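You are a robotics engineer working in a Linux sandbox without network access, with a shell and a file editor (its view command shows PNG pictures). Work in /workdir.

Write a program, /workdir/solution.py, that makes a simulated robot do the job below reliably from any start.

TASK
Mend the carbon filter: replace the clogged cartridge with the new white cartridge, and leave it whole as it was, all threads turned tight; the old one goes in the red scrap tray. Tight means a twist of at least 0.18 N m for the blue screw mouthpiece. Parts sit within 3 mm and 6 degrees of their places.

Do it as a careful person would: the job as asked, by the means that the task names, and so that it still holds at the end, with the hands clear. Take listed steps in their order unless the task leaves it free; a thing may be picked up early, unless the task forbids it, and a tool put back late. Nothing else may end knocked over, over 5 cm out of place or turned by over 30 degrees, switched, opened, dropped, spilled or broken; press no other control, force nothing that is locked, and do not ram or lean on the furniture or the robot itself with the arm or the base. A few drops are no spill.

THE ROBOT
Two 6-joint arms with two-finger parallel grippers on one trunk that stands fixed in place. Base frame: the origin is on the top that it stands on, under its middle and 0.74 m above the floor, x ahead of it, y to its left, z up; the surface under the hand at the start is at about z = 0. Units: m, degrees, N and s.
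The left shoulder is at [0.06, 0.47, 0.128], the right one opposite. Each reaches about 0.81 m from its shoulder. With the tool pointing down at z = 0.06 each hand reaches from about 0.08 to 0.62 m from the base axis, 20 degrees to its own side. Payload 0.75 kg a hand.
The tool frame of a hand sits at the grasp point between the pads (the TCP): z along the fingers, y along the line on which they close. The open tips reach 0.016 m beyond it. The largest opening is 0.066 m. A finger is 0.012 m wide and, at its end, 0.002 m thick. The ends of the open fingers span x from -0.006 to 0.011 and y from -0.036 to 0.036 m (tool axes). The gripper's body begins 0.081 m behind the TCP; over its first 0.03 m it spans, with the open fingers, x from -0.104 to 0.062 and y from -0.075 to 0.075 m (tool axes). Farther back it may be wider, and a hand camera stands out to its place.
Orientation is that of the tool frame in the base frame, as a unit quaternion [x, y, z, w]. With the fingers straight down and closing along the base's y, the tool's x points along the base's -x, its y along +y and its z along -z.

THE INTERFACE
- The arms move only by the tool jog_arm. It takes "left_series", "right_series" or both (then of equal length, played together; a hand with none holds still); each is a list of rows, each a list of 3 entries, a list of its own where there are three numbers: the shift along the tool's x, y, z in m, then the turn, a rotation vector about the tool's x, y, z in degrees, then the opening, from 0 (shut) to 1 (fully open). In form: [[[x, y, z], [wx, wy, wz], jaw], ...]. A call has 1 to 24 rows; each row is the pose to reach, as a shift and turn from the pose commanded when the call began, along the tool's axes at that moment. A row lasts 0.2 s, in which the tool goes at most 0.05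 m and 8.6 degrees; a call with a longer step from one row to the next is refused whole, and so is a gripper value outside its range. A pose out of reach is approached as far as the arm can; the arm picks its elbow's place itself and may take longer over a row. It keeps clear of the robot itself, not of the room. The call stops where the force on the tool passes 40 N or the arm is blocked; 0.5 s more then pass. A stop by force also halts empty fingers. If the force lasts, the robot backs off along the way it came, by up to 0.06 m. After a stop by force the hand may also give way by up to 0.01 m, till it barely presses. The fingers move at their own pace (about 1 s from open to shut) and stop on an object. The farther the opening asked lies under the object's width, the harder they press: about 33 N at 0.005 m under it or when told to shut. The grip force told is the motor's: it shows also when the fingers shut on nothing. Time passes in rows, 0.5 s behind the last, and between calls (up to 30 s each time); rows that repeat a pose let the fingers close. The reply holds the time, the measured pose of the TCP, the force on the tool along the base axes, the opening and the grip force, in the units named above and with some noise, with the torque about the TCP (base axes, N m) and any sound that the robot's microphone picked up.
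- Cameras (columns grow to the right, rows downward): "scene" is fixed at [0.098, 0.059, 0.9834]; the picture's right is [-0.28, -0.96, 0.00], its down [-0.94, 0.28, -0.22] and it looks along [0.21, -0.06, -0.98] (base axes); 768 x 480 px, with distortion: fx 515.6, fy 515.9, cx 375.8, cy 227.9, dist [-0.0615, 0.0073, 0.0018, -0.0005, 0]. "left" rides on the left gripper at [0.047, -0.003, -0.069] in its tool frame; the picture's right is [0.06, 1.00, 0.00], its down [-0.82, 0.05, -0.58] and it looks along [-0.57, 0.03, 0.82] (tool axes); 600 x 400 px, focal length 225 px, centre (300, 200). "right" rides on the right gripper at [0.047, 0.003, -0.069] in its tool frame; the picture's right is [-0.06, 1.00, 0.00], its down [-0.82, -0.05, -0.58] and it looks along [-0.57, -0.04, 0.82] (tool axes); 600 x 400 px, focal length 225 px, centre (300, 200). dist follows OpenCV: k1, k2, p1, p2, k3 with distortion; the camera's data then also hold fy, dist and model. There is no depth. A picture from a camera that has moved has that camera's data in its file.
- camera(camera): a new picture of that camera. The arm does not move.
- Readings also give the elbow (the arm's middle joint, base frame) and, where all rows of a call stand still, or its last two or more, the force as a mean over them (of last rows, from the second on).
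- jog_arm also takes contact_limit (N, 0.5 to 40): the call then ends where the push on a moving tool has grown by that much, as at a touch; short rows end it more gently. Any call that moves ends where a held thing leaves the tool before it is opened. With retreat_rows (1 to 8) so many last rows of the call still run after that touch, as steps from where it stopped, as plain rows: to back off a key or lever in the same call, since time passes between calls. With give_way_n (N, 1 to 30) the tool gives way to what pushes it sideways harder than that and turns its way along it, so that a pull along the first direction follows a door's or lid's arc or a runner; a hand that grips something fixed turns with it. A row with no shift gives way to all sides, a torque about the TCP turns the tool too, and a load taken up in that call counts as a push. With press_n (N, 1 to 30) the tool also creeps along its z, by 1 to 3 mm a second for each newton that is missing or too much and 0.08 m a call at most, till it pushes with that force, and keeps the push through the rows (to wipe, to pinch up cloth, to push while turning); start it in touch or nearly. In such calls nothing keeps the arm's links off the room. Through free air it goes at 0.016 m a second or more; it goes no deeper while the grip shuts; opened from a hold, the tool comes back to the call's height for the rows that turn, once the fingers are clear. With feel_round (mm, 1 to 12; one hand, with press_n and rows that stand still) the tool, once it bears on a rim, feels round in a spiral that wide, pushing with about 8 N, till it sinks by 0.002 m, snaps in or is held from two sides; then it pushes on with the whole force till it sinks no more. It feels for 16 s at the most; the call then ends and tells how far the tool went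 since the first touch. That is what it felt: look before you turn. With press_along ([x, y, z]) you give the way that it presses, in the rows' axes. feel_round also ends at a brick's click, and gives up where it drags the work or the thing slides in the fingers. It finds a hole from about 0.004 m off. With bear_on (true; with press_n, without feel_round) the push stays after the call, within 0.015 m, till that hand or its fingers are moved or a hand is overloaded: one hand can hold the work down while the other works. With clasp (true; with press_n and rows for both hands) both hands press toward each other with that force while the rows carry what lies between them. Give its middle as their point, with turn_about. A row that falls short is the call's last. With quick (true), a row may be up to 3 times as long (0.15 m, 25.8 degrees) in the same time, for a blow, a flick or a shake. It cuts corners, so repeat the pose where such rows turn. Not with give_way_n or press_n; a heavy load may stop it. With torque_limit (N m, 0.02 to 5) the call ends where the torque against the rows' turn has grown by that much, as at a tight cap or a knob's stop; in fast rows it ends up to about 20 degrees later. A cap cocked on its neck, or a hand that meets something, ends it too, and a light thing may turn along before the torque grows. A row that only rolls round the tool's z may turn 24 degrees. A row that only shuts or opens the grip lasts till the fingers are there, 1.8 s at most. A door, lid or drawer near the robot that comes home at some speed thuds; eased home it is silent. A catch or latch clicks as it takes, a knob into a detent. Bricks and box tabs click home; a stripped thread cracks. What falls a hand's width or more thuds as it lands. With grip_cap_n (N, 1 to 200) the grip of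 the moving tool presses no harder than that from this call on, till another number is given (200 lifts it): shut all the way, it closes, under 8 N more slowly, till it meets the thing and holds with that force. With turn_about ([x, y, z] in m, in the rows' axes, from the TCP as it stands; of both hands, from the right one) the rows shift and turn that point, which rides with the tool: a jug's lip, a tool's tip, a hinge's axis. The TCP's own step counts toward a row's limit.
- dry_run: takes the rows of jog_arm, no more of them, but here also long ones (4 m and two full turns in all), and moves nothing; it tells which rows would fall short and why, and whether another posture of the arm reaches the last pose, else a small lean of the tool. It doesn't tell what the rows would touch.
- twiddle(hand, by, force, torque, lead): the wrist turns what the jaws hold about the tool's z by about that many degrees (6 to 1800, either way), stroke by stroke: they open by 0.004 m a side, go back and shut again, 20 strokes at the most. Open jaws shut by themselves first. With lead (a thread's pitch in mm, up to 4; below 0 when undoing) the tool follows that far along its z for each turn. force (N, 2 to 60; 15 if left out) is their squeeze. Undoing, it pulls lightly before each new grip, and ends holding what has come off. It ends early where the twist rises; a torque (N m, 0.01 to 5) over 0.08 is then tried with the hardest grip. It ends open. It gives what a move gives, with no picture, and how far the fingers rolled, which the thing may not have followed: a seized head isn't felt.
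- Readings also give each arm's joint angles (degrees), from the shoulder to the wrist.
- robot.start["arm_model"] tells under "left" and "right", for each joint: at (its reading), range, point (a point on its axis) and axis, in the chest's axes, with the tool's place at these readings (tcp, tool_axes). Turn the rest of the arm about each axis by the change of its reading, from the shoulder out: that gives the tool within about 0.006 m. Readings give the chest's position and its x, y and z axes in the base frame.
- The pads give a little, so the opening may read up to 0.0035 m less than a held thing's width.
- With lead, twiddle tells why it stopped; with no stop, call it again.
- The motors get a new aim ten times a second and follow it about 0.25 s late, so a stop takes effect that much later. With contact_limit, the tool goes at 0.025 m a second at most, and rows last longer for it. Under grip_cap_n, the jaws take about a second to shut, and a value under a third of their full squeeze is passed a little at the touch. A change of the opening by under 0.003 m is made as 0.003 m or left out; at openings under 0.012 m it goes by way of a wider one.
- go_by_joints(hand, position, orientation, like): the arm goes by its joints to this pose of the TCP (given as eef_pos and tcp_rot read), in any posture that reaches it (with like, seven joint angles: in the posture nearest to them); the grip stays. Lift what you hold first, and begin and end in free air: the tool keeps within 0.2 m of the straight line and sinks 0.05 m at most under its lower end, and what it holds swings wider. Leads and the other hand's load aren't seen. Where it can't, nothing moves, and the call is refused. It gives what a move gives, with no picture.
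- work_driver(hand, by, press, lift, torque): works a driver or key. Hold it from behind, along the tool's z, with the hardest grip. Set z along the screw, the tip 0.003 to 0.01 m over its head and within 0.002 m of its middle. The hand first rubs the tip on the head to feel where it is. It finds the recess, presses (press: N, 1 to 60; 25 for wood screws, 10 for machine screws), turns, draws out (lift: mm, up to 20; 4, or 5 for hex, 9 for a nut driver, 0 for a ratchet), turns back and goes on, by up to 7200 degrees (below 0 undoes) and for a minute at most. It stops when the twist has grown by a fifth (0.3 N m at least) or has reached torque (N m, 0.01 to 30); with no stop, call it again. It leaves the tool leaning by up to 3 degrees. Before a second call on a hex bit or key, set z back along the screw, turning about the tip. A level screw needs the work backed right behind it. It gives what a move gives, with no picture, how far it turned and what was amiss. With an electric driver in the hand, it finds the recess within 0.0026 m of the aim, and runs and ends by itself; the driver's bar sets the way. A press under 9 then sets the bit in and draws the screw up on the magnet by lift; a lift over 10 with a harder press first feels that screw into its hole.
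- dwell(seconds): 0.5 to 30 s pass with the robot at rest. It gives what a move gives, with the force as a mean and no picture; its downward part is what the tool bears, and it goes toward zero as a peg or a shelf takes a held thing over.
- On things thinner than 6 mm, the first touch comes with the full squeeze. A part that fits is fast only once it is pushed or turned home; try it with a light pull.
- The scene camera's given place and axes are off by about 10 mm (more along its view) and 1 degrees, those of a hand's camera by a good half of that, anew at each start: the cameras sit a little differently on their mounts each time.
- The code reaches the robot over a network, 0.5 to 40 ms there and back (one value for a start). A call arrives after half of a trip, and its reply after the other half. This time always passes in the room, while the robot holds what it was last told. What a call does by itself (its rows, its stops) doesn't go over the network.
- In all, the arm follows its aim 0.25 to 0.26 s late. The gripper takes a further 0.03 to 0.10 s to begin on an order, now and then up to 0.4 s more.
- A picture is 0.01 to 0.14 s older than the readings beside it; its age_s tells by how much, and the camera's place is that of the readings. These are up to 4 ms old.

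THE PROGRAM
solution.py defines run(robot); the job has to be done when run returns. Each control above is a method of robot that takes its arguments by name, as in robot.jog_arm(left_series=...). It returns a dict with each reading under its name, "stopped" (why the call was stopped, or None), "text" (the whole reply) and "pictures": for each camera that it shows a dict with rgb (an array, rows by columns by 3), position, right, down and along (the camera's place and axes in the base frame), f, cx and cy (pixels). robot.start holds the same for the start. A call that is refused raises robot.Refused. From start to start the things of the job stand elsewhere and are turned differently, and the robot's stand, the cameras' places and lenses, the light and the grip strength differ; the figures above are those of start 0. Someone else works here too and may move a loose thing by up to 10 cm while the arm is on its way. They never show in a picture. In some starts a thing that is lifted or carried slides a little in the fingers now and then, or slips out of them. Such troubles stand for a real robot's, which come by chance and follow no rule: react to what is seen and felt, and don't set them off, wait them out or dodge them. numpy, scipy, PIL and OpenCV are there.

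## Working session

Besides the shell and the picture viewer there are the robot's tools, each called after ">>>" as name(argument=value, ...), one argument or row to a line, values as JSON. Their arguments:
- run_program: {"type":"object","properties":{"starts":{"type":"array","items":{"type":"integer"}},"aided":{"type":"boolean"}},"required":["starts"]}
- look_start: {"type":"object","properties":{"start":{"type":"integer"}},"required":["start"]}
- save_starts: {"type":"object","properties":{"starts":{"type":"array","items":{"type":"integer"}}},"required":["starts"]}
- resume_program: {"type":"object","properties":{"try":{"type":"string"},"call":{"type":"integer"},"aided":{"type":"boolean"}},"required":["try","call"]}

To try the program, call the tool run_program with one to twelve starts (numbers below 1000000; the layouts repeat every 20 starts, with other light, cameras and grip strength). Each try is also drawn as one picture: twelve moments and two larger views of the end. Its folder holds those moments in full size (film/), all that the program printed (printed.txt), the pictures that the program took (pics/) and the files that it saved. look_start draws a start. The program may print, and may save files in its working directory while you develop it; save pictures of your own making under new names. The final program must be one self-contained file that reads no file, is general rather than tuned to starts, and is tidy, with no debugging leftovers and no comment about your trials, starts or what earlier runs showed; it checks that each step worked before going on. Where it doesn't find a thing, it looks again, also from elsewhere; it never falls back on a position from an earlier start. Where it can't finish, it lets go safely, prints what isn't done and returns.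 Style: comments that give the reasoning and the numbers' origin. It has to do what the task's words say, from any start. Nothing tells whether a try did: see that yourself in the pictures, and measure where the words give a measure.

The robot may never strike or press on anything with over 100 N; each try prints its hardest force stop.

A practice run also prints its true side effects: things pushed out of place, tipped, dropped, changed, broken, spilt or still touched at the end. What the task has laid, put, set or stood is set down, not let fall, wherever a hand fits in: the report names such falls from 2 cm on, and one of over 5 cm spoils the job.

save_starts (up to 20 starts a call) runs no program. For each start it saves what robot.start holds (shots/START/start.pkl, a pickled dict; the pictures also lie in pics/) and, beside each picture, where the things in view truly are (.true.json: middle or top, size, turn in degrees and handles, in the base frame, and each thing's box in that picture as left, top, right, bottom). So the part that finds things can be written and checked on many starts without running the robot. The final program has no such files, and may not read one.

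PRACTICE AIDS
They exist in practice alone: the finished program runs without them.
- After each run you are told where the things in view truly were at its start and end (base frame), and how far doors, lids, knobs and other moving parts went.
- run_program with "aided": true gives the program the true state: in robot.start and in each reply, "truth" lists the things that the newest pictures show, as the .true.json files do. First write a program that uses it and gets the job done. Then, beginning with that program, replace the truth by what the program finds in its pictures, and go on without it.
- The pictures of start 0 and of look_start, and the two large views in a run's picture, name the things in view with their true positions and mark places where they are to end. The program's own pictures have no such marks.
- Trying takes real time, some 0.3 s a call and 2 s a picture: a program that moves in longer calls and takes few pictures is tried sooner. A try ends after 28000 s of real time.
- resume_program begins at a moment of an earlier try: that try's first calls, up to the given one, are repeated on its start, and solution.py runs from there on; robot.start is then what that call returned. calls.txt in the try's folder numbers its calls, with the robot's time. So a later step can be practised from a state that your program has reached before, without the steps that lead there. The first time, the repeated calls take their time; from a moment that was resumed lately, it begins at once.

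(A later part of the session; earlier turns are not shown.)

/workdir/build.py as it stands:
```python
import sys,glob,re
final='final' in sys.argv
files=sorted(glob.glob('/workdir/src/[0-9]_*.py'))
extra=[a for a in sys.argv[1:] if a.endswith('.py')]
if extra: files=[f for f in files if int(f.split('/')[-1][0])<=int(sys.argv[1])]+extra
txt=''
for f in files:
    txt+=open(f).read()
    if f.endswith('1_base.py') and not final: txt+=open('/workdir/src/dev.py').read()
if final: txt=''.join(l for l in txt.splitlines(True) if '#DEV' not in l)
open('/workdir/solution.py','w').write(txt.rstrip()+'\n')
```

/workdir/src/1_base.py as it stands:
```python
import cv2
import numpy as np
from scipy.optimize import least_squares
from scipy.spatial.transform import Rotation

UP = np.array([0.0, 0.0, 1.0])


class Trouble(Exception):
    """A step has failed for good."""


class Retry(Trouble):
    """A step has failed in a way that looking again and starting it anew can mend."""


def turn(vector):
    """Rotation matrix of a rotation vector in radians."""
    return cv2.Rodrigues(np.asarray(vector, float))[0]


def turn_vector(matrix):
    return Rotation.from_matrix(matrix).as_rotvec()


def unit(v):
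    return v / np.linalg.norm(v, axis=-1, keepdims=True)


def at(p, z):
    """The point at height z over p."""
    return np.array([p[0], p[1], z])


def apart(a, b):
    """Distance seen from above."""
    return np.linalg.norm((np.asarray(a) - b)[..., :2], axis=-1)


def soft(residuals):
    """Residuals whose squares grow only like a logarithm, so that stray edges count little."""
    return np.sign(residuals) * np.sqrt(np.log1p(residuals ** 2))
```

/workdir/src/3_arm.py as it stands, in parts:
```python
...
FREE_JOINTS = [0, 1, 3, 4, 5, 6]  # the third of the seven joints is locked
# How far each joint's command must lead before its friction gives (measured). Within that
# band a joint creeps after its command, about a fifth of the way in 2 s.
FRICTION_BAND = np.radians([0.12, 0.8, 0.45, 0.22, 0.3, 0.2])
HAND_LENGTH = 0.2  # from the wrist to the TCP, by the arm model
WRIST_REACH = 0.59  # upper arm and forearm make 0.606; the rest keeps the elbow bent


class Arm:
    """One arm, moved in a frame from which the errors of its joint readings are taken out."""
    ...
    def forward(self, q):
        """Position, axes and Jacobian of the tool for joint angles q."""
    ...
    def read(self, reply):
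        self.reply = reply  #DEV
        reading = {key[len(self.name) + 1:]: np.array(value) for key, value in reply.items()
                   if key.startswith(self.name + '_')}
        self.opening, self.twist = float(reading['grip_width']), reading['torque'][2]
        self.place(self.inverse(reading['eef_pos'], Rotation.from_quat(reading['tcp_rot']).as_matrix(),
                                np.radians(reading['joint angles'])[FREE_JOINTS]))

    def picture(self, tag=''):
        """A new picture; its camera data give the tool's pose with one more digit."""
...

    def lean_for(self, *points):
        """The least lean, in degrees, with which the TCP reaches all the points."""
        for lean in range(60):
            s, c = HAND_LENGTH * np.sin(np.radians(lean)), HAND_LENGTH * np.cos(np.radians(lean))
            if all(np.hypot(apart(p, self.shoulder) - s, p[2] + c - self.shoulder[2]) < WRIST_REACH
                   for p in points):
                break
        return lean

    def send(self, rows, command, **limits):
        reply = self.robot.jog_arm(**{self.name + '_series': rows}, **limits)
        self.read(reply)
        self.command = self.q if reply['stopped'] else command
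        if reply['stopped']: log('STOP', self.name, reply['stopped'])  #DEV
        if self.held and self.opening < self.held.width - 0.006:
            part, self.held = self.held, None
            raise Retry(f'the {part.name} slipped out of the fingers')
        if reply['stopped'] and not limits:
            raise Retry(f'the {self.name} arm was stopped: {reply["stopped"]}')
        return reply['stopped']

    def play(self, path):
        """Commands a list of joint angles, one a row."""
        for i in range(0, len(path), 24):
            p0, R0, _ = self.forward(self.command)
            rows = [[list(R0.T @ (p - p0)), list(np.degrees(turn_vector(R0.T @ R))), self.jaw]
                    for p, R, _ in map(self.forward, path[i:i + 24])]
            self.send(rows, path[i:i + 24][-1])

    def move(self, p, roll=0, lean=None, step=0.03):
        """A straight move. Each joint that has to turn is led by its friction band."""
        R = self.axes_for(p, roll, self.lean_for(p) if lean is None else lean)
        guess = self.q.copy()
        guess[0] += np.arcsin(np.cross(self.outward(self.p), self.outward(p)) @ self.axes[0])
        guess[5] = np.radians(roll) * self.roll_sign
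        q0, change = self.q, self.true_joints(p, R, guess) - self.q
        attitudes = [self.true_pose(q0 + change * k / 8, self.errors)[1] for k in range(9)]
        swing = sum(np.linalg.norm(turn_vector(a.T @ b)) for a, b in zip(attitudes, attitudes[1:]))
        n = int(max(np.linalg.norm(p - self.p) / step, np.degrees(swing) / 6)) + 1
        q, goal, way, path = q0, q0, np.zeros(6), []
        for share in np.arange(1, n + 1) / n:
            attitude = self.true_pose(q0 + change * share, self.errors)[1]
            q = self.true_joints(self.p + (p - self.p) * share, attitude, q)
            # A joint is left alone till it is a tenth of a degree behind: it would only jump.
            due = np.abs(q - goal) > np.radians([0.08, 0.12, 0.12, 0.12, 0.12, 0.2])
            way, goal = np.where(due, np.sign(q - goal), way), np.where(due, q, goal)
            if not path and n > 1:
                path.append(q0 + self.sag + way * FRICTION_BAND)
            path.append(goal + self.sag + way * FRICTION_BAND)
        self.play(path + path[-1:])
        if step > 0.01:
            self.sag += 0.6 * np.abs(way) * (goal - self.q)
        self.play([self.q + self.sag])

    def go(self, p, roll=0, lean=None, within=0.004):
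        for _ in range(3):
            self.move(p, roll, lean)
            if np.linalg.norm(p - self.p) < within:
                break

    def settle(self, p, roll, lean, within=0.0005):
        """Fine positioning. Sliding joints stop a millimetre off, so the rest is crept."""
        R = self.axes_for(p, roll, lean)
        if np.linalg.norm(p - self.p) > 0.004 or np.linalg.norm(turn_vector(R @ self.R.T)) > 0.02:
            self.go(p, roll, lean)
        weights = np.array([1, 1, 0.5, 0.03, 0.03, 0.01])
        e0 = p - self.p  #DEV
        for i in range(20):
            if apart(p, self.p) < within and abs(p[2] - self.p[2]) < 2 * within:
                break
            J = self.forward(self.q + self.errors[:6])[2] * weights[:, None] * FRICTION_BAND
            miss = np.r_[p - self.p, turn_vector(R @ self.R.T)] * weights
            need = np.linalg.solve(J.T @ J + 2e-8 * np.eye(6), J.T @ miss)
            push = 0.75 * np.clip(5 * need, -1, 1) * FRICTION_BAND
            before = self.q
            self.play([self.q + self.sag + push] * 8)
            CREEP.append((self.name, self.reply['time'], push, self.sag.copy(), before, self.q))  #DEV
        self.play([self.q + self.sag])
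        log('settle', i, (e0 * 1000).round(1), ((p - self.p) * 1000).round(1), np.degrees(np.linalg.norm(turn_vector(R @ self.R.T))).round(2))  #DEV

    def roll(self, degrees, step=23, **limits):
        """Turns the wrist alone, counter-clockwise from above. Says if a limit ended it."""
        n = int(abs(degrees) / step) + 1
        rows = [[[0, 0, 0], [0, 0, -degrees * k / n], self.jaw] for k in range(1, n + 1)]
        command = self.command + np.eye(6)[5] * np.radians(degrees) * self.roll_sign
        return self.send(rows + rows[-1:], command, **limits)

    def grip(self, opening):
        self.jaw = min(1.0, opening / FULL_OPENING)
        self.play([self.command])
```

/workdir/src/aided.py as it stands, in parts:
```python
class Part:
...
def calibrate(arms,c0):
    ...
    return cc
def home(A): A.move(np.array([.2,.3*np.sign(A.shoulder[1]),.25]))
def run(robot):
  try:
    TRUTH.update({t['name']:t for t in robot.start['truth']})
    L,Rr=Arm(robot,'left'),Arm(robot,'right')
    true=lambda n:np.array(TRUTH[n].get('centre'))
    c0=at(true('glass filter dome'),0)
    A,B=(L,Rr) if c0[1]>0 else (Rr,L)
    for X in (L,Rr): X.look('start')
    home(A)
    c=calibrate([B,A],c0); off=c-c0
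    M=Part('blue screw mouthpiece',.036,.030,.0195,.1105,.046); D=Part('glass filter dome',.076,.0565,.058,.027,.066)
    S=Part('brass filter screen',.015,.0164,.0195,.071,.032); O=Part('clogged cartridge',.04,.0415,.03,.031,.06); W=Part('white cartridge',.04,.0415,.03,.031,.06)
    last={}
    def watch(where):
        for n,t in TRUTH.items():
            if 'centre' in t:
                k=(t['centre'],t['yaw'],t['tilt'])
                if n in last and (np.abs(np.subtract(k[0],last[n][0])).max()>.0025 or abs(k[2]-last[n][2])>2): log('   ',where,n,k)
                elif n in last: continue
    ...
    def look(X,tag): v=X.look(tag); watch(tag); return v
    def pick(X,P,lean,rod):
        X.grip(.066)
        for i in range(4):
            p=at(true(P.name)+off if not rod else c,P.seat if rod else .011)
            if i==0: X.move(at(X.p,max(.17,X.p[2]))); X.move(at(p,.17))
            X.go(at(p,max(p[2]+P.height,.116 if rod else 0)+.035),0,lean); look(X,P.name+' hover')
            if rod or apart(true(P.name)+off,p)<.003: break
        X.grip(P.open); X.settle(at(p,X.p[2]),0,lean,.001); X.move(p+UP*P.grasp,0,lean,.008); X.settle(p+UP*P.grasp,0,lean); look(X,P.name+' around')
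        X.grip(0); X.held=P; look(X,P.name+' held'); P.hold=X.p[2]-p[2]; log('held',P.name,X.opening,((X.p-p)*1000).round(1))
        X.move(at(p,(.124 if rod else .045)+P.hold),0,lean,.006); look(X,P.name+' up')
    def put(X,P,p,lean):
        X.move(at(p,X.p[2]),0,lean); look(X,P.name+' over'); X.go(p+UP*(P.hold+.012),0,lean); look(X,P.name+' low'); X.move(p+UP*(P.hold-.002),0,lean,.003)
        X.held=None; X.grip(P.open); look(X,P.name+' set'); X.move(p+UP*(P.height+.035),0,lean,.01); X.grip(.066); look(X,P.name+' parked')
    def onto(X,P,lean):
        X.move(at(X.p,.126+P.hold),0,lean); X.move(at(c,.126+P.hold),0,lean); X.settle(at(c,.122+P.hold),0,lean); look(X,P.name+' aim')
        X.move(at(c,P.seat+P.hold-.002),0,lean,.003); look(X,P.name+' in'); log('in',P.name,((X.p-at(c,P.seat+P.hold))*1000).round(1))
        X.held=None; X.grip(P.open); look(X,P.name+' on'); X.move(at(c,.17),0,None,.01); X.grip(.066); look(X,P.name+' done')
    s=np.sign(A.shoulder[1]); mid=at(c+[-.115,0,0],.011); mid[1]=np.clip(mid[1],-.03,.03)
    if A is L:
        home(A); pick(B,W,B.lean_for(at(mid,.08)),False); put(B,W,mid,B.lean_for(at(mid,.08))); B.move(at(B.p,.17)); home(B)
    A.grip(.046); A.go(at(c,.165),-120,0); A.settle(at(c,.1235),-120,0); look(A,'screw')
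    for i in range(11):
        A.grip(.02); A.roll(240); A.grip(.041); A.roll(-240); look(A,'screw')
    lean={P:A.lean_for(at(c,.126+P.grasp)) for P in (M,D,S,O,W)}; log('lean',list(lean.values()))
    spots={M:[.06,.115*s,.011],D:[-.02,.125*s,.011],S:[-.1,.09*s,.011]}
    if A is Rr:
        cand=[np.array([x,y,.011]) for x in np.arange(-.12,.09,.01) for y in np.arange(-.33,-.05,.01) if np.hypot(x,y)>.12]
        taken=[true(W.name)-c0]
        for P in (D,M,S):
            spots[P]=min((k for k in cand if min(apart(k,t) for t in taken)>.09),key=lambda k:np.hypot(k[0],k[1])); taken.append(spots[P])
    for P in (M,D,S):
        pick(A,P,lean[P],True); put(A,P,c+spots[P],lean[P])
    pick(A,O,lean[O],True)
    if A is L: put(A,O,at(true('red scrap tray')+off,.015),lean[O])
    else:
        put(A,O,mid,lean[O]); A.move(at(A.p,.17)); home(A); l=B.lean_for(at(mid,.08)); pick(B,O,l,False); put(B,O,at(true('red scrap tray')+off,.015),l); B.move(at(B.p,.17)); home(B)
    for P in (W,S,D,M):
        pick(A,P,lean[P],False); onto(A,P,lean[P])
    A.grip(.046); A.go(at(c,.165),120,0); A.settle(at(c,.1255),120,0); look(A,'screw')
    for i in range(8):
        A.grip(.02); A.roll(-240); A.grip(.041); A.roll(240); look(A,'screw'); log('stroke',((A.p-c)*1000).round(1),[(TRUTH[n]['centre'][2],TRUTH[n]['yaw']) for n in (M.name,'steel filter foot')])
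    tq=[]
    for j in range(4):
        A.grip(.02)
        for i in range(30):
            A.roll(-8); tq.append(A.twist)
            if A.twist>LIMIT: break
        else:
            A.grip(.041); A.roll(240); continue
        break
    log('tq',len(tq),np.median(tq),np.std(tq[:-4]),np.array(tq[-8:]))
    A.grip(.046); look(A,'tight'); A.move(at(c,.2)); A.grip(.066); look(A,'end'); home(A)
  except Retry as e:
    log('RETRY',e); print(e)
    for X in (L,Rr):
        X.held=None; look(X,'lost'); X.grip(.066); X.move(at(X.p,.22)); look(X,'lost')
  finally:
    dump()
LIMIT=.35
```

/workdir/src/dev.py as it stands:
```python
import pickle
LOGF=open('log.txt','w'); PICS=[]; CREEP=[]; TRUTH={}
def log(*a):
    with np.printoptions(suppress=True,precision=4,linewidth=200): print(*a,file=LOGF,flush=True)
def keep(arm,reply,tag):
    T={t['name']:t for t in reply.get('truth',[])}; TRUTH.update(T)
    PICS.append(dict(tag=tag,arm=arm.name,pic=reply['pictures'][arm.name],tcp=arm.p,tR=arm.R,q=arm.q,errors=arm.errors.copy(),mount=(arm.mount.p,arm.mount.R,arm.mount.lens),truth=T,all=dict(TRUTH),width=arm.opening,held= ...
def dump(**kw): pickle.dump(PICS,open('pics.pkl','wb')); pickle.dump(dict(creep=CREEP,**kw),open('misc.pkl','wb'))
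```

View /workdir/v/m.png

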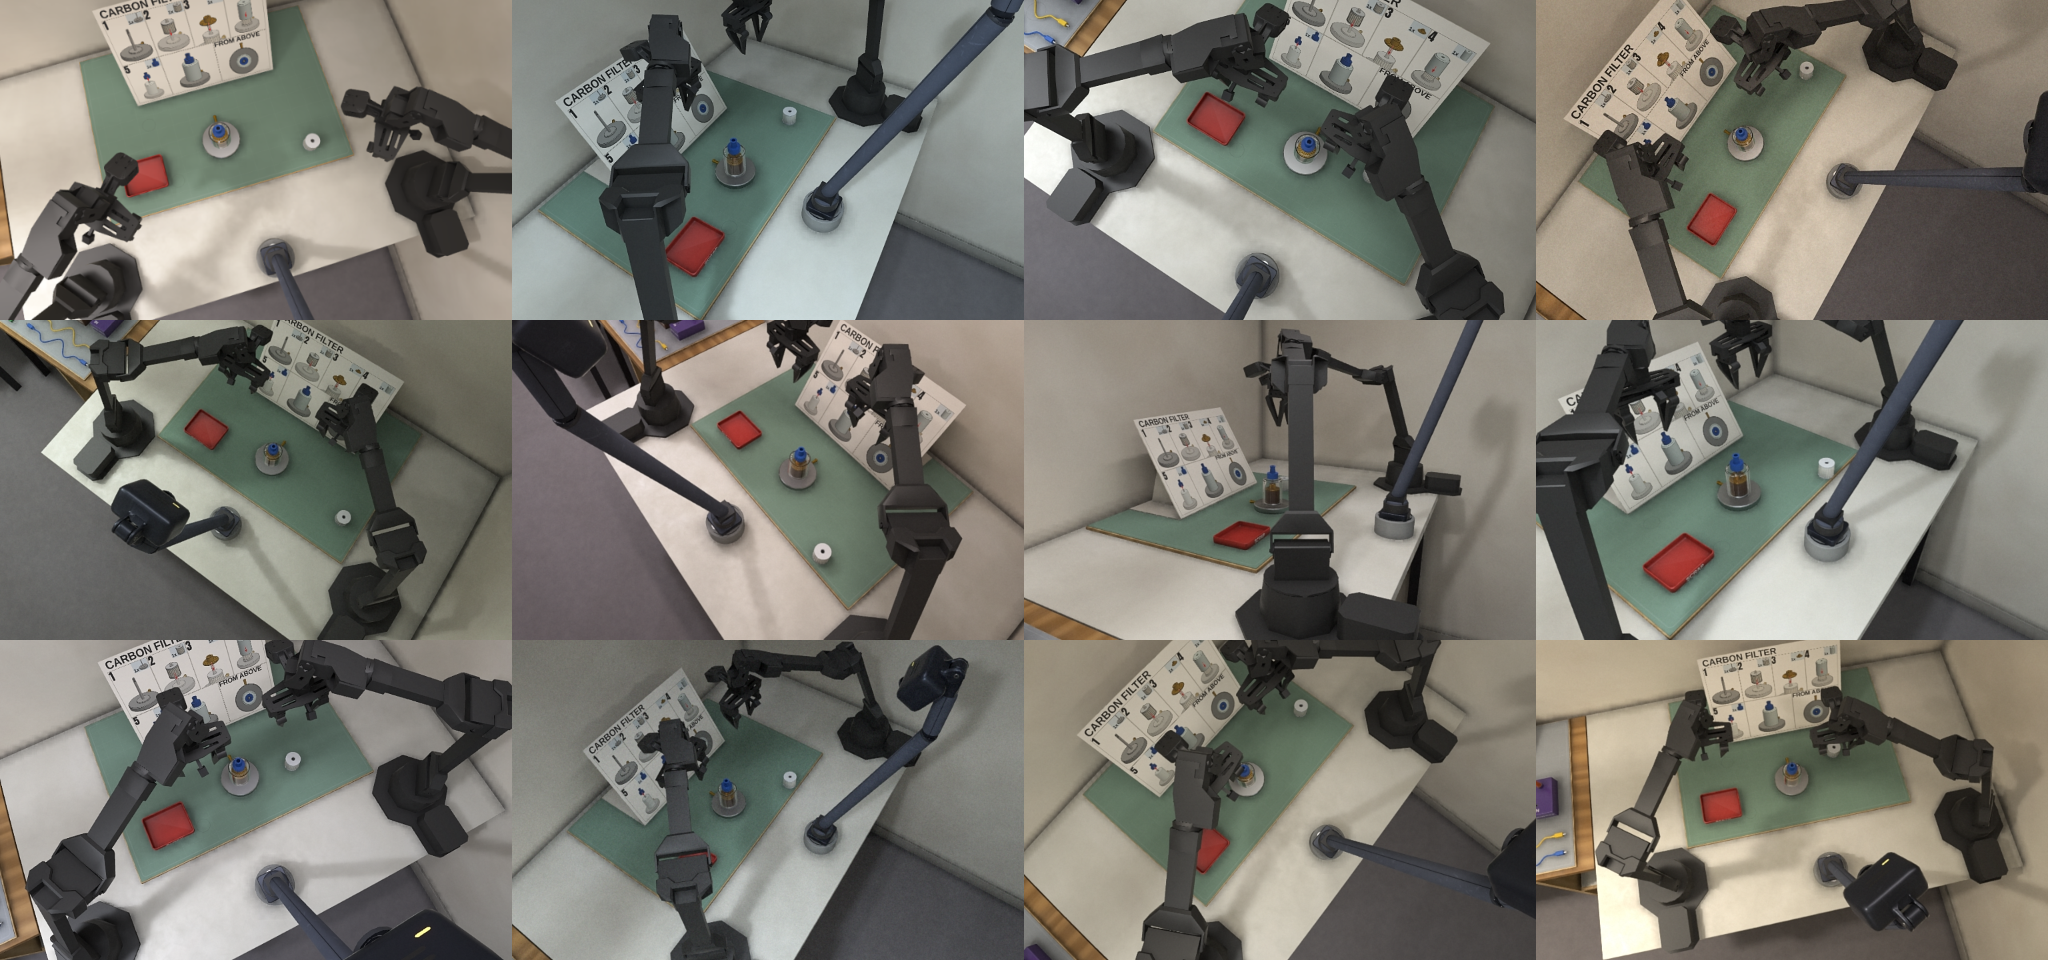

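```bash
cd /workdir && python3 - <<'E'
s=open('src/3_arm.py').read()
s=s.replace('''# How far each joint's command must lead before its friction gives (measured). Within that
# band a joint creeps after its command, about a fifth of the way in 2 s.
FRICTION_BAND = np.radians([0.12, 0.8, 0.45, 0.22, 0.3, 0.2])
HAND_LENGTH = 0.2  # from the wrist to the TCP, by the arm model
WRIST_REACH = 0.59  # upper arm and forearm make 0.606; the rest keeps the elbow bent
''','''# How far each joint's command must lead before its friction gives (measured). Within that
# band a joint only creeps after its command.
FRICTION_BAND = np.radians([0.12, 1.05, 0.45, 0.22, 0.3, 0.2])
SHOULDER_STIFFNESS = 120  # N m per radian of lead, from the force readings
HAND_LENGTH = 0.2  # from the wrist to the TCP, by the arm model
ARM_LENGTH = 0.606  # upper arm and forearm, which are about equally long
''')
old=s[s.index("    def lean_for"):s.index("    def send")]
new='''    def reaches(self, p, lean):
        """Whether the elbow stays bent there, and off the wall behind the shoulder."""
        out = apart(p, self.shoulder) - HAND_LENGTH * np.sin(np.radians(lean))
        up = p[..., 2] + HAND_LENGTH * np.cos(np.radians(lean)) - self.shoulder[2]
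        stretch = np.hypot(out, up) / ARM_LENGTH
        upper_arm = np.arctan2(up, out) + np.arccos(np.minimum(stretch, 1))
        return (stretch < 0.975) & (upper_arm < np.radians(93))

    def lean_for(self, *points):
        """The least lean, in degrees, with which the TCP reaches all the points, or None."""
        return next((lean for lean in sorted(range(-30, 46), key=abs)
                     if self.reaches(np.array(points), lean).all()), None)

'''
s=s.replace(old,new)
s=s.replace('''        if reply['stopped']: log(''','''        force = reply.get(self.name + '_mean force')
        if force is not None and not reply['stopped']:
            # The force reading is the motors' effort, so it tells how much of the shoulder's
            # lead really pushes and how much only makes up for sag.
            lever = self.p - HAND_LENGTH * self.R[:, 2] - self.shoulder
            effort = np.cross(lever, force) @ self.forward(self.q)[2][3:, 1]
            self.sag[1] += 0.5 * (command[1] - self.q[1] + effort / SHOULDER_STIFFNESS - self.sag[1])
        if reply['stopped']: log(''')
s=s.replace('''        if step > 0.01:
            self.sag += 0.6 * np.abs(way) * (goal - self.q)
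        self.play([self.q + self.sag])
''','''        self.sag += 0.4 * BY_MISS * (np.abs(change) > np.radians(2)) * (step > 0.01) * (goal - self.q)
        self.play([self.q + self.sag] * 3)
        MOVES.append((self.name, step, change, goal - self.q, p - self.p, self.sag.copy()))  #DEV
''')
s=s.replace('''            self.play([self.q + self.sag + push] * 8)
''','''            self.play([self.q + self.sag + push] * 10)
            # A joint that won't come has more sag than was thought.
            stuck = (np.abs(need) > 0.3) & ((self.q - before) * np.sign(need) < 0.05 * FRICTION_BAND)
            self.sag += 0.2 * BY_MISS * stuck * push
''').replace("        self.play([self.q + self.sag])\n        log","        self.play([self.q + self.sag] * 3)\n        log")
s=s.replace("HAND_LENGTH = 0.2 ","BY_MISS = np.array([1, 0, 1, 1, 1, 1])  # joints whose sag is learnt from their misses\nHAND_LENGTH = 0.2 ")
open('src/3_arm.py','w').write(s)
s=open('src/dev.py').read().replace("CREEP=[];","CREEP=[]; MOVES=[];").replace("creep=CREEP,","creep=CREEP,moves=MOVES,"); open('src/dev.py','w').write(s)
s=open('src/aided.py').read()
s=s.replace("np.array([.2,.3*np.sign(A.shoulder[1]),.25])","np.array([.38,.33*np.sign(A.shoulder[1]),.25])")
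s=s.replace("X.move(at(p,(.124 if rod else .045)+P.hold),0,lean,.006);","X.move(at(p,(.133 if rod else .045)+P.hold),0,lean,.006); X.go(at(p,(.133 if rod else .045)+P.hold),0,lean) if X.p[2]<(.13 if rod else .04)+P.hold else 0;")
s=s.replace("X.move(at(X.p,.126+P.hold),0,lean); X.move(at(c,.126+P.hold),0,lean);","X.move(at((X.p*2+c)/3,.135+P.hold),0,lean) if apart(X.p,c)>.2 else X.go(at(X.p,.135+P.hold),0,lean); X.move(at(c,.135+P.hold),0,lean);")
s=s.replace("A.lean_for(at(c,.126+P.grasp))","A.lean_for(at(c,.135+P.grasp))")
s=s.replace("    c=calibrate([B,A],c0); off=c-c0\n","").replace("    def pick(X,P","    c=calibrate([B,A],c0); off=c-c0\n    def pick(X,P")
open('src/aided.py','w').write(s)
E
python3 build.py 3 src/aided.py
```

```text
(no output)
```

>>> run_program(
  starts=[0,4,11],
  aided=true,
)

```text
start 0: the program ran to its end; ended at 1081 s after 731 calls; force stops 0; side effects: none; picture: runs/015_start0/film.png
truly, at the start (base frame, m): white cartridge middle [0.273, -0.193, 0.031], turned 171.0 degrees; glass filter dome middle [0.355, 0.052, 0.065], turned -90.0 degrees; blue screw mouthpiece middle [0.355, 0.052, 0.121], turned -90.0 degrees; scrap top [0.315, 0.287, 0.015], turned -90.0 degrees; steel filter foot middle [0.366, 0.052, 0.064], turned -90.0 degrees; red scrap tray middle [0.315, 0.287, 0.02], turned -90.0 degrees; green work board middle [0.465, 0.052, 0.006], turned -90.0 degrees; filter leaflet middle [0.622, 0.052, 0.144], turned -90.0 degrees
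truly, at the end (base frame, m): glass filter dome middle [0.355, 0.051, 0.065], turned -95.0 degrees; blue screw mouthpiece middle [0.354, 0.052, 0.121], turned -7.0 degrees; clogged cartridge middle [0.312, 0.285, 0.035], turned -71.0 degrees; scrap top [0.315, 0.287, 0.015], turned -90.0 degrees; red scrap tray middle [0.315, 0.287, 0.02], turned -90.0 degrees; steel filter foot middle [0.366, 0.051, 0.064], turned -96.0 degrees; green work board middle [0.465, 0.052, 0.006], turned -90.0 degrees; filter leaflet middle [0.622, 0.052, 0.144], turned -90.0 degrees

start 4: the program ran to its end; ended at 1054 s after 714 calls; force stops 0; side effects: none; picture: runs/015_start4/film.png
truly, at the start (base frame, m): white cartridge middle [0.25, -0.306, 0.031], turned 14.0 degrees; glass filter dome middle [0.305, -0.048, 0.065], turned -90.0 degrees; blue screw mouthpiece middle [0.305, -0.048, 0.121], turned -90.0 degrees; scrap top [0.265, 0.187, 0.015], turned -90.0 degrees; steel filter foot middle [0.316, -0.048, 0.064], turned -90.0 degrees; red scrap tray middle [0.265, 0.187, 0.02], turned -90.0 degrees; green work board middle [0.415, -0.048, 0.006], turned -90.0 degrees; filter leaflet middle [0.572, -0.048, 0.144], turned -90.0 degrees
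truly, at the end (base frame, m): brass filter screen middle [0.304, -0.048, 0.079], turned -103.0 degrees; glass filter dome middle [0.303, -0.048, 0.065], turned -99.0 degrees; blue screw mouthpiece middle [0.304, -0.048, 0.121], turned -19.0 degrees; clogged cartridge middle [0.264, 0.186, 0.035], turned -56.0 degrees; scrap top [0.265, 0.187, 0.015], turned -90.0 degrees; red scrap tray middle [0.265, 0.187, 0.02], turned -90.0 degrees; steel filter foot middle [0.315, -0.05, 0.064], turned -99.0 degrees; filter leaflet middle [0.572, -0.048, 0.144], turned -90.0 degrees; green work board middle [0.415, -0.048, 0.006], turned -90.0 degrees

start 11: the program ran to its end; ended at 1238 s after 795 calls; force stops 0; side effects: none; picture: runs/015_start11/film.png
truly, at the start (base frame, m): white cartridge middle [0.412, -0.191, 0.031], turned 82.0 degrees; glass filter dome middle [0.355, 0.002, 0.065], turned -90.0 degrees; blue screw mouthpiece middle [0.355, 0.002, 0.121], turned -90.0 degrees; scrap top [0.315, 0.237, 0.015], turned -90.0 degrees; steel filter foot middle [0.366, 0.002, 0.064], turned -90.0 degrees; red scrap tray middle [0.315, 0.237, 0.02], turned -90.0 degrees; green work board middle [0.465, 0.002, 0.006], turned -90.0 degrees; filter leaflet middle [0.622, 0.002, 0.144], turned -90.0 degrees
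truly, at the end (base frame, m): glass filter dome middle [0.357, 0.003, 0.065], turned -77.0 degrees; blue screw mouthpiece middle [0.358, 0.003, 0.121], turned -164.0 degrees; clogged cartridge middle [0.311, 0.235, 0.035], turned -56.0 degrees; scrap top [0.315, 0.237, 0.015], turned -90.0 degrees; red scrap tray middle [0.315, 0.237, 0.02], turned -90.0 degrees; steel filter foot middle [0.369, 0.002, 0.064], turned -95.0 degrees; green work board middle [0.465, 0.002, 0.006], turned -90.0 degrees; filter leaflet middle [0.622, 0.002, 0.144], turned -90.0 degrees
```

```bash
cd /workdir; cat runs/015_start0/log.txt | sed -e 's/blue screw mouthpiece/M/g;s/glass filter dome/D/g;s/brass filter screen/S/g;s/clogged cartridge/O/g;s/white cartridge/W/g;s/steel filter foot/F/g' | grep -v '^    . \(up\|over\|low\|set\|held\)' | cut -c1-200; grep -h 'settle\|^in \|^tq\|^stroke' runs/015_start11/log.txt | cut -c1-150 | tail -32;  grep -h '^tq\|^stroke' runs/015_start4/log.txt
```

```text
mount 1.0
cal right [-0.18  0.38 -0.32 -0.43  2.42 -0.99] [ 0.3244  0.1518 -0.2583 -0.0479] [-5.5837 -3.5057  0.    ] [(55, 0), (53, 36), (52, 36), (53, 36), (53, 36), (43, 36), (51, 0), (51, 0), (54, 36)] 0.33
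mount 0.9861111111111112
cal left [-0.74 -0.03 -0.47  3.03  1.25  3.73] [-1.9393  0.4141 -0.2549  0.0568] [-4.3707 -4.2201  0.    ] [(48, 36), (53, 36), (48, 0), (53, 36), (50, 36), (50, 36), (44, 36), (51, 36), (46, 36)] 0.3
settle 0 [ 0.8 -0.1  0. ] [ 1.  -0.2 -0.1] 0.23
settle 9 [ 0.8 -0.5  3.5] [-0.3  0.3  0.4] 0.63
held W 0.0408 [-0.2 -0.1 29.7]
settle 9 [0.8 0.7 3.7] [0.4 0.3 0.9] 0.21
    screw M ([0.355, 0.052, 0.124], 141.0, 0)
    screw M ([0.355, 0.052, 0.127], 18.0, 0)
lean [0, 0, 0, 0, 0]
settle 5 [ 0.8 -0.9  0. ] [ 0.   0.3 -1.7] 0.11
settle 4 [-0.3 -0.4  1.2] [-0.2  0.1  0.7] 0.28
held M 0.0296 [ 0.2 -0.7 19.2]
settle 2 [-0.9  0.6  0. ] [ 0.   0.8 -0.7] 0.17
settle 5 [ 0.7 -0.3  1.6] [ 0.4 -0.4  0.8] 0.4
held D 0.0564 [ 0.2 -0.6 57.6]
settle 0 [0.5 0.7 0. ] [ 0.6  0.8 -2.7] 0.63
settle 7 [ 0.6  0.9 -0.5] [ 0.3  0.3 -0.1] 0.39
held S 0.0156 [-0.1 -0.3 19.6]
settle 0 [-0.8  0.   0. ] [-0.5 -0.4  0. ] 1.04
settle 6 [ 0.5 -0.4  2.4] [-0.2 -0.1  1. ] 0.35
held O 0.0408 [ 0.5 -0.6 29.3]
settle 10 [-0.7  1.5  0. ] [-0.8  1.  -0.3] 1.06
settle 5 [ 1.2 -0.6  1.7] [-0.2 -0.4  0.8] 0.78
held W 0.04 [-0.2 -0.6 29.2]
settle 14 [-0.2  1.1  3.1] [-0.2  1.2  1.5] 0.33
    W aim W ([0.355, 0.05, 0.141], -160.0, 0)
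    W in W ([0.355, 0.052, 0.051], -160.0, 0)
in W [ 0.5 -0.7 -0.5]
settle 0 [0.7 0.7 0. ] [ 0.8  0.6 -0. ] 1.22
settle 2 [ 0.2 -0.3  1.3] [ 0.1 -0.1  0.8] 1.7
held S 0.0156 [ 0.2 -0.5 18.8]
settle 19 [0.2 0.6 7.7] [-0.1  0.4  3.1] 0.46
    S aim S ([0.355, 0.051, 0.126], -77.0, 0)
    S in S ([0.355, 0.051, 0.079], -77.0, 0)
in S [ 0.2 -0.9  0.4]
settle 5 [2.2 0.6 0. ] [ 0.3 -0.   0.1] 0.91
settle 9 [0.2 0.8 0.7] [-0.1 -0.4  0.6] 0.26
held D 0.0564 [ 0.4 -0.2 57.7]
settle 19 [ 0.2 -0.2  8.7] [-0.2  0.3  3. ] 0.36
    D aim D ([0.355, 0.05, 0.157], -89.0, 1)
    D in D ([0.355, 0.05, 0.065], -88.0, 0)
in D [ 0.7 -1.4  0.1]
    M hover M ([0.323, 0.178, 0.029], 28.0, 0)
settle 3 [0.8 0.6 0. ] [ 0.9  0.3 -1. ] 1.01
settle 5 [ 0.9 -0.8  2.9] [0.  0.1 0.6] 1.34
held M 0.0296 [ 0.4 -0.6 19. ]
settle 9 [-1.6  0.6  2.7] [ 0.2 -0.2  0.9] 0.23
    M aim M ([0.355, 0.051, 0.139], 20.0, 0)
    M in M ([0.356, 0.05, 0.133], 20.0, 1)
in M [ 0.1 -0.9  4.6]
    M on M ([0.355, 0.051, 0.128], 18.0, 0)
settle 5 [-0.1  0.5  1.5] [-0.9  0.5  0.9] 0.17
stroke [ -1.3   0.  124.5] [(0.127, 139.0), (0.064, -90.0)]
stroke [ -1.5  -0.3 124.1] [(0.126, -101.0), (0.064, -90.0)]
stroke [ -1.   -0.3 123.9] [(0.126, 19.0), (0.064, -90.0)]
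    screw M ([0.354, 0.051, 0.125], 143.0, 0)
stroke [ -0.9   0.2 123.8] [(0.125, 143.0), (0.064, -90.0)]
stroke [ -1.1  -0.8 124. ] [(0.124, -98.0), (0.064, -91.0)]
stroke [ -0.8  -0.1 124. ] [(0.123, 22.0), (0.064, -90.0)]
    screw M ([0.354, 0.052, 0.122], 146.0, 0)
stroke [ -0.6  -1.  124.2] [(0.122, 146.0), (0.064, -91.0)]
stroke [ -1.1  -0.2 123.8] [(0.121, -95.0), (0.064, -91.0)]
tq 35 0.07 0.025874909200200615 [0.04 0.08 0.08 0.08 0.19 0.27 0.35 0.42]
settle 0 [-0.4  0.3  0. ] [-0.3  0.4 -0.1] 0.26
settle 16 [0.  0.9 0.8] [-0.1  0.3 -2. ] 0.41
settle 15 [-1.7  0.9  0. ] [ 0.5 -0.1 -1.7] 0.23
settle 1 [ 0.6  0.6 -0.3] [ 0.2  0.3 -0.3] 0.61
settle 1 [-1.4  0.7  0. ] [-0.6  0.1 -0.5] 0.22
settle 3 [ 1.5 -1.7  3.1] [0.  0.5 1.1] 0.37
settle 1 [-1.5  1.4  0. ] [-0.5 -0.8  1.3] 0.19
settle 18 [-1.   2.   3.1] [ 0.1 -0.4  1. ] 0.39
settle 2 [-0.2 -0.8  2.8] [-0.1 -0.3 -0.1] 0.39
in white cartridge [ 0.3 -3.2 -0.2]
settle 4 [1.  1.3 0. ] [ 0.8  0.6 -0.4] 0.29
settle 1 [ 0.2 -0.7  0.2] [-0.4  0.8 -0.5] 0.21
settle 11 [-0.6 -1.3  5.3] [ 0.1 -0.   3.4] 0.18
in brass filter screen [-0.  -2.7  0.2]
settle 0 [ 0.6 -0.6  0. ] [ 1.1 -0.2  0. ] 0.53
settle 11 [1.8 0.9 1.4] [-0.2  0.1 -0.8] 0.25
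settle 19 [-0.5  0.7  3.4] [-0.1  0.6 -4.4] 0.46
in glass filter dome [-0.8 -1.9  1. ]
settle 11 [1.8 1.2 0. ] [ 0.4  0.8 -0.4] 0.77
settle 15 [-0.7 -0.2  2.6] [-0.  -0.2  1.3] 0.63
settle 1 [ 1.1 -0.6  3.6] [-0.1 -0.6  0.9] 0.76
in blue screw mouthpiece [-1.3 -0.7  1.5]
settle 19 [0.7 1.5 3.4] [ 0.6 -0.6  1.5] 0.43
stroke [ -2.5   1.  120.5] [(0.127, 1.0), (0.064, -76.0)]
stroke [ -0.8   1.2 119.9] [(0.127, 121.0), (0.064, -85.0)]
stroke [ -0.2   1.3 122.8] [(0.126, -115.0), (0.064, -86.0)]
stroke [ -0.1   0.8 121.7] [(0.125, 5.0), (0.064, -86.0)]
stroke [ -0.4   1.6 125. ] [(0.124, 125.0), (0.064, -87.0)]
stroke [ -0.9   0.7 123.6] [(0.123, -108.0), (0.064, -88.0)]
stroke [ -0.9   1.  122.8] [(0.122, 11.0), (0.064, -90.0)]
stroke [ -0.3   0.2 122.1] [(0.122, 140.0), (0.064, -90.0)]
tq 38 0.07 0.024637510434604076 [0.08 0.05 0.09 0.08 0.13 0.23 0.31 0.41]
stroke [ -0.6   0.2 124.8] [(0.127, 143.0), (0.064, -91.0)]
stroke [ -0.5   0.7 124.3] [(0.126, -96.0), (0.064, -91.0)]
stroke [ -0.6   0.6 123.9] [(0.126, 24.0), (0.064, -91.0)]
stroke [ -0.8   0.2 123.8] [(0.125, 145.0), (0.064, -91.0)]
stroke [ -0.7   0.8 124. ] [(0.124, -95.0), (0.064, -92.0)]
stroke [ -0.6  -0.3 123.7] [(0.123, 26.0), (0.064, -91.0)]
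stroke [ -0.9   0.8 123.6] [(0.122, 150.0), (0.064, -92.0)]
stroke [ -0.2   0.2 123.9] [(0.122, -91.0), (0.064, -92.0)]
tq 37 0.08 0.021948265408765842 [0.09 0.08 0.05 0.1  0.2  0.23 0.34 0.43]
```

```bash
cd /workdir && python3 - <<'E'
s=open('src/aided.py').read()
old=s[s.index("    tq=[]"):s.index("    A.grip(.046); look(A,'tight')")]
new='''    tq=[]; rec=[]
    def yaws(): A.picture(); PICS.pop(); return (TRUTH[M.name]['yaw']-TRUTH['steel filter foot']['yaw'],TRUTH['steel filter foot']['yaw'],A.twist)
    for j in range(4):
        A.grip(.02)
        for i in range(30):
            A.roll(-6); tq.append(A.twist)
            if A.twist>.17: break
        else:
            A.grip(.041); A.roll(180); continue
        break
    log('tq',len(tq),np.median(tq),np.std(tq[:-4]),np.array(tq[-8:]))
    rec=[yaws()]
    for i in range(EXTRA):
        A.roll(-3); rec.append(yaws())
        if 'crack' in A.reply['text']: log(A.reply['text']); break
    log('tighten',' '.join('%d/%d/%.2f'%r for r in rec)); A.grip(.041); A.grip(.02); rec=[yaws()]
    for i in range(16): A.roll(2); rec.append(yaws())
    log('undo',' '.join('%d/%d/%.2f'%r for r in rec))
'''
s=s.replace(old,new).replace("LIMIT=.35","").replace("    L,Rr=Arm(robot,'left')","    EXTRA=[4,8,16][int(robot.start['left_eef_pos'][0]*1e4)%3]\n    L,Rr=Arm(robot,'left')")
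s=s.replace("        X.grip(0); X.held=P;","        X.grip(0); X.held=P;").replace("home(A); pick(B,W,B.lean_for(at(mid,.08)),False); put(B,W,mid,B.lean_for(at(mid,.08)))","l=B.lean_for(at(mid,.08),at(true(W.name),.09)); home(A); pick(B,W,l,False); put(B,W,mid,l)")
s=s.replace("        pick(A,P,lean[P],False); onto(A,P,lean[P])","        l=A.lean_for(at(c,.135+P.grasp),at(true(P.name),.09)); pick(A,P,l,False); onto(A,P,l)")
s=s.replace("X.move(at((X.p*2+c)/3,.135+P.hold),0,lean) if apart(X.p,c)>.2 else X.go(at(X.p,.135+P.hold),0,lean);","X.go(at(c+unit(at(X.p-c,0))*.13,.135+P.hold),0,lean);")
open('src/aided.py','w').write(s)
E
python3 build.py 3 src/aided.py
```

```text
(no output)
```

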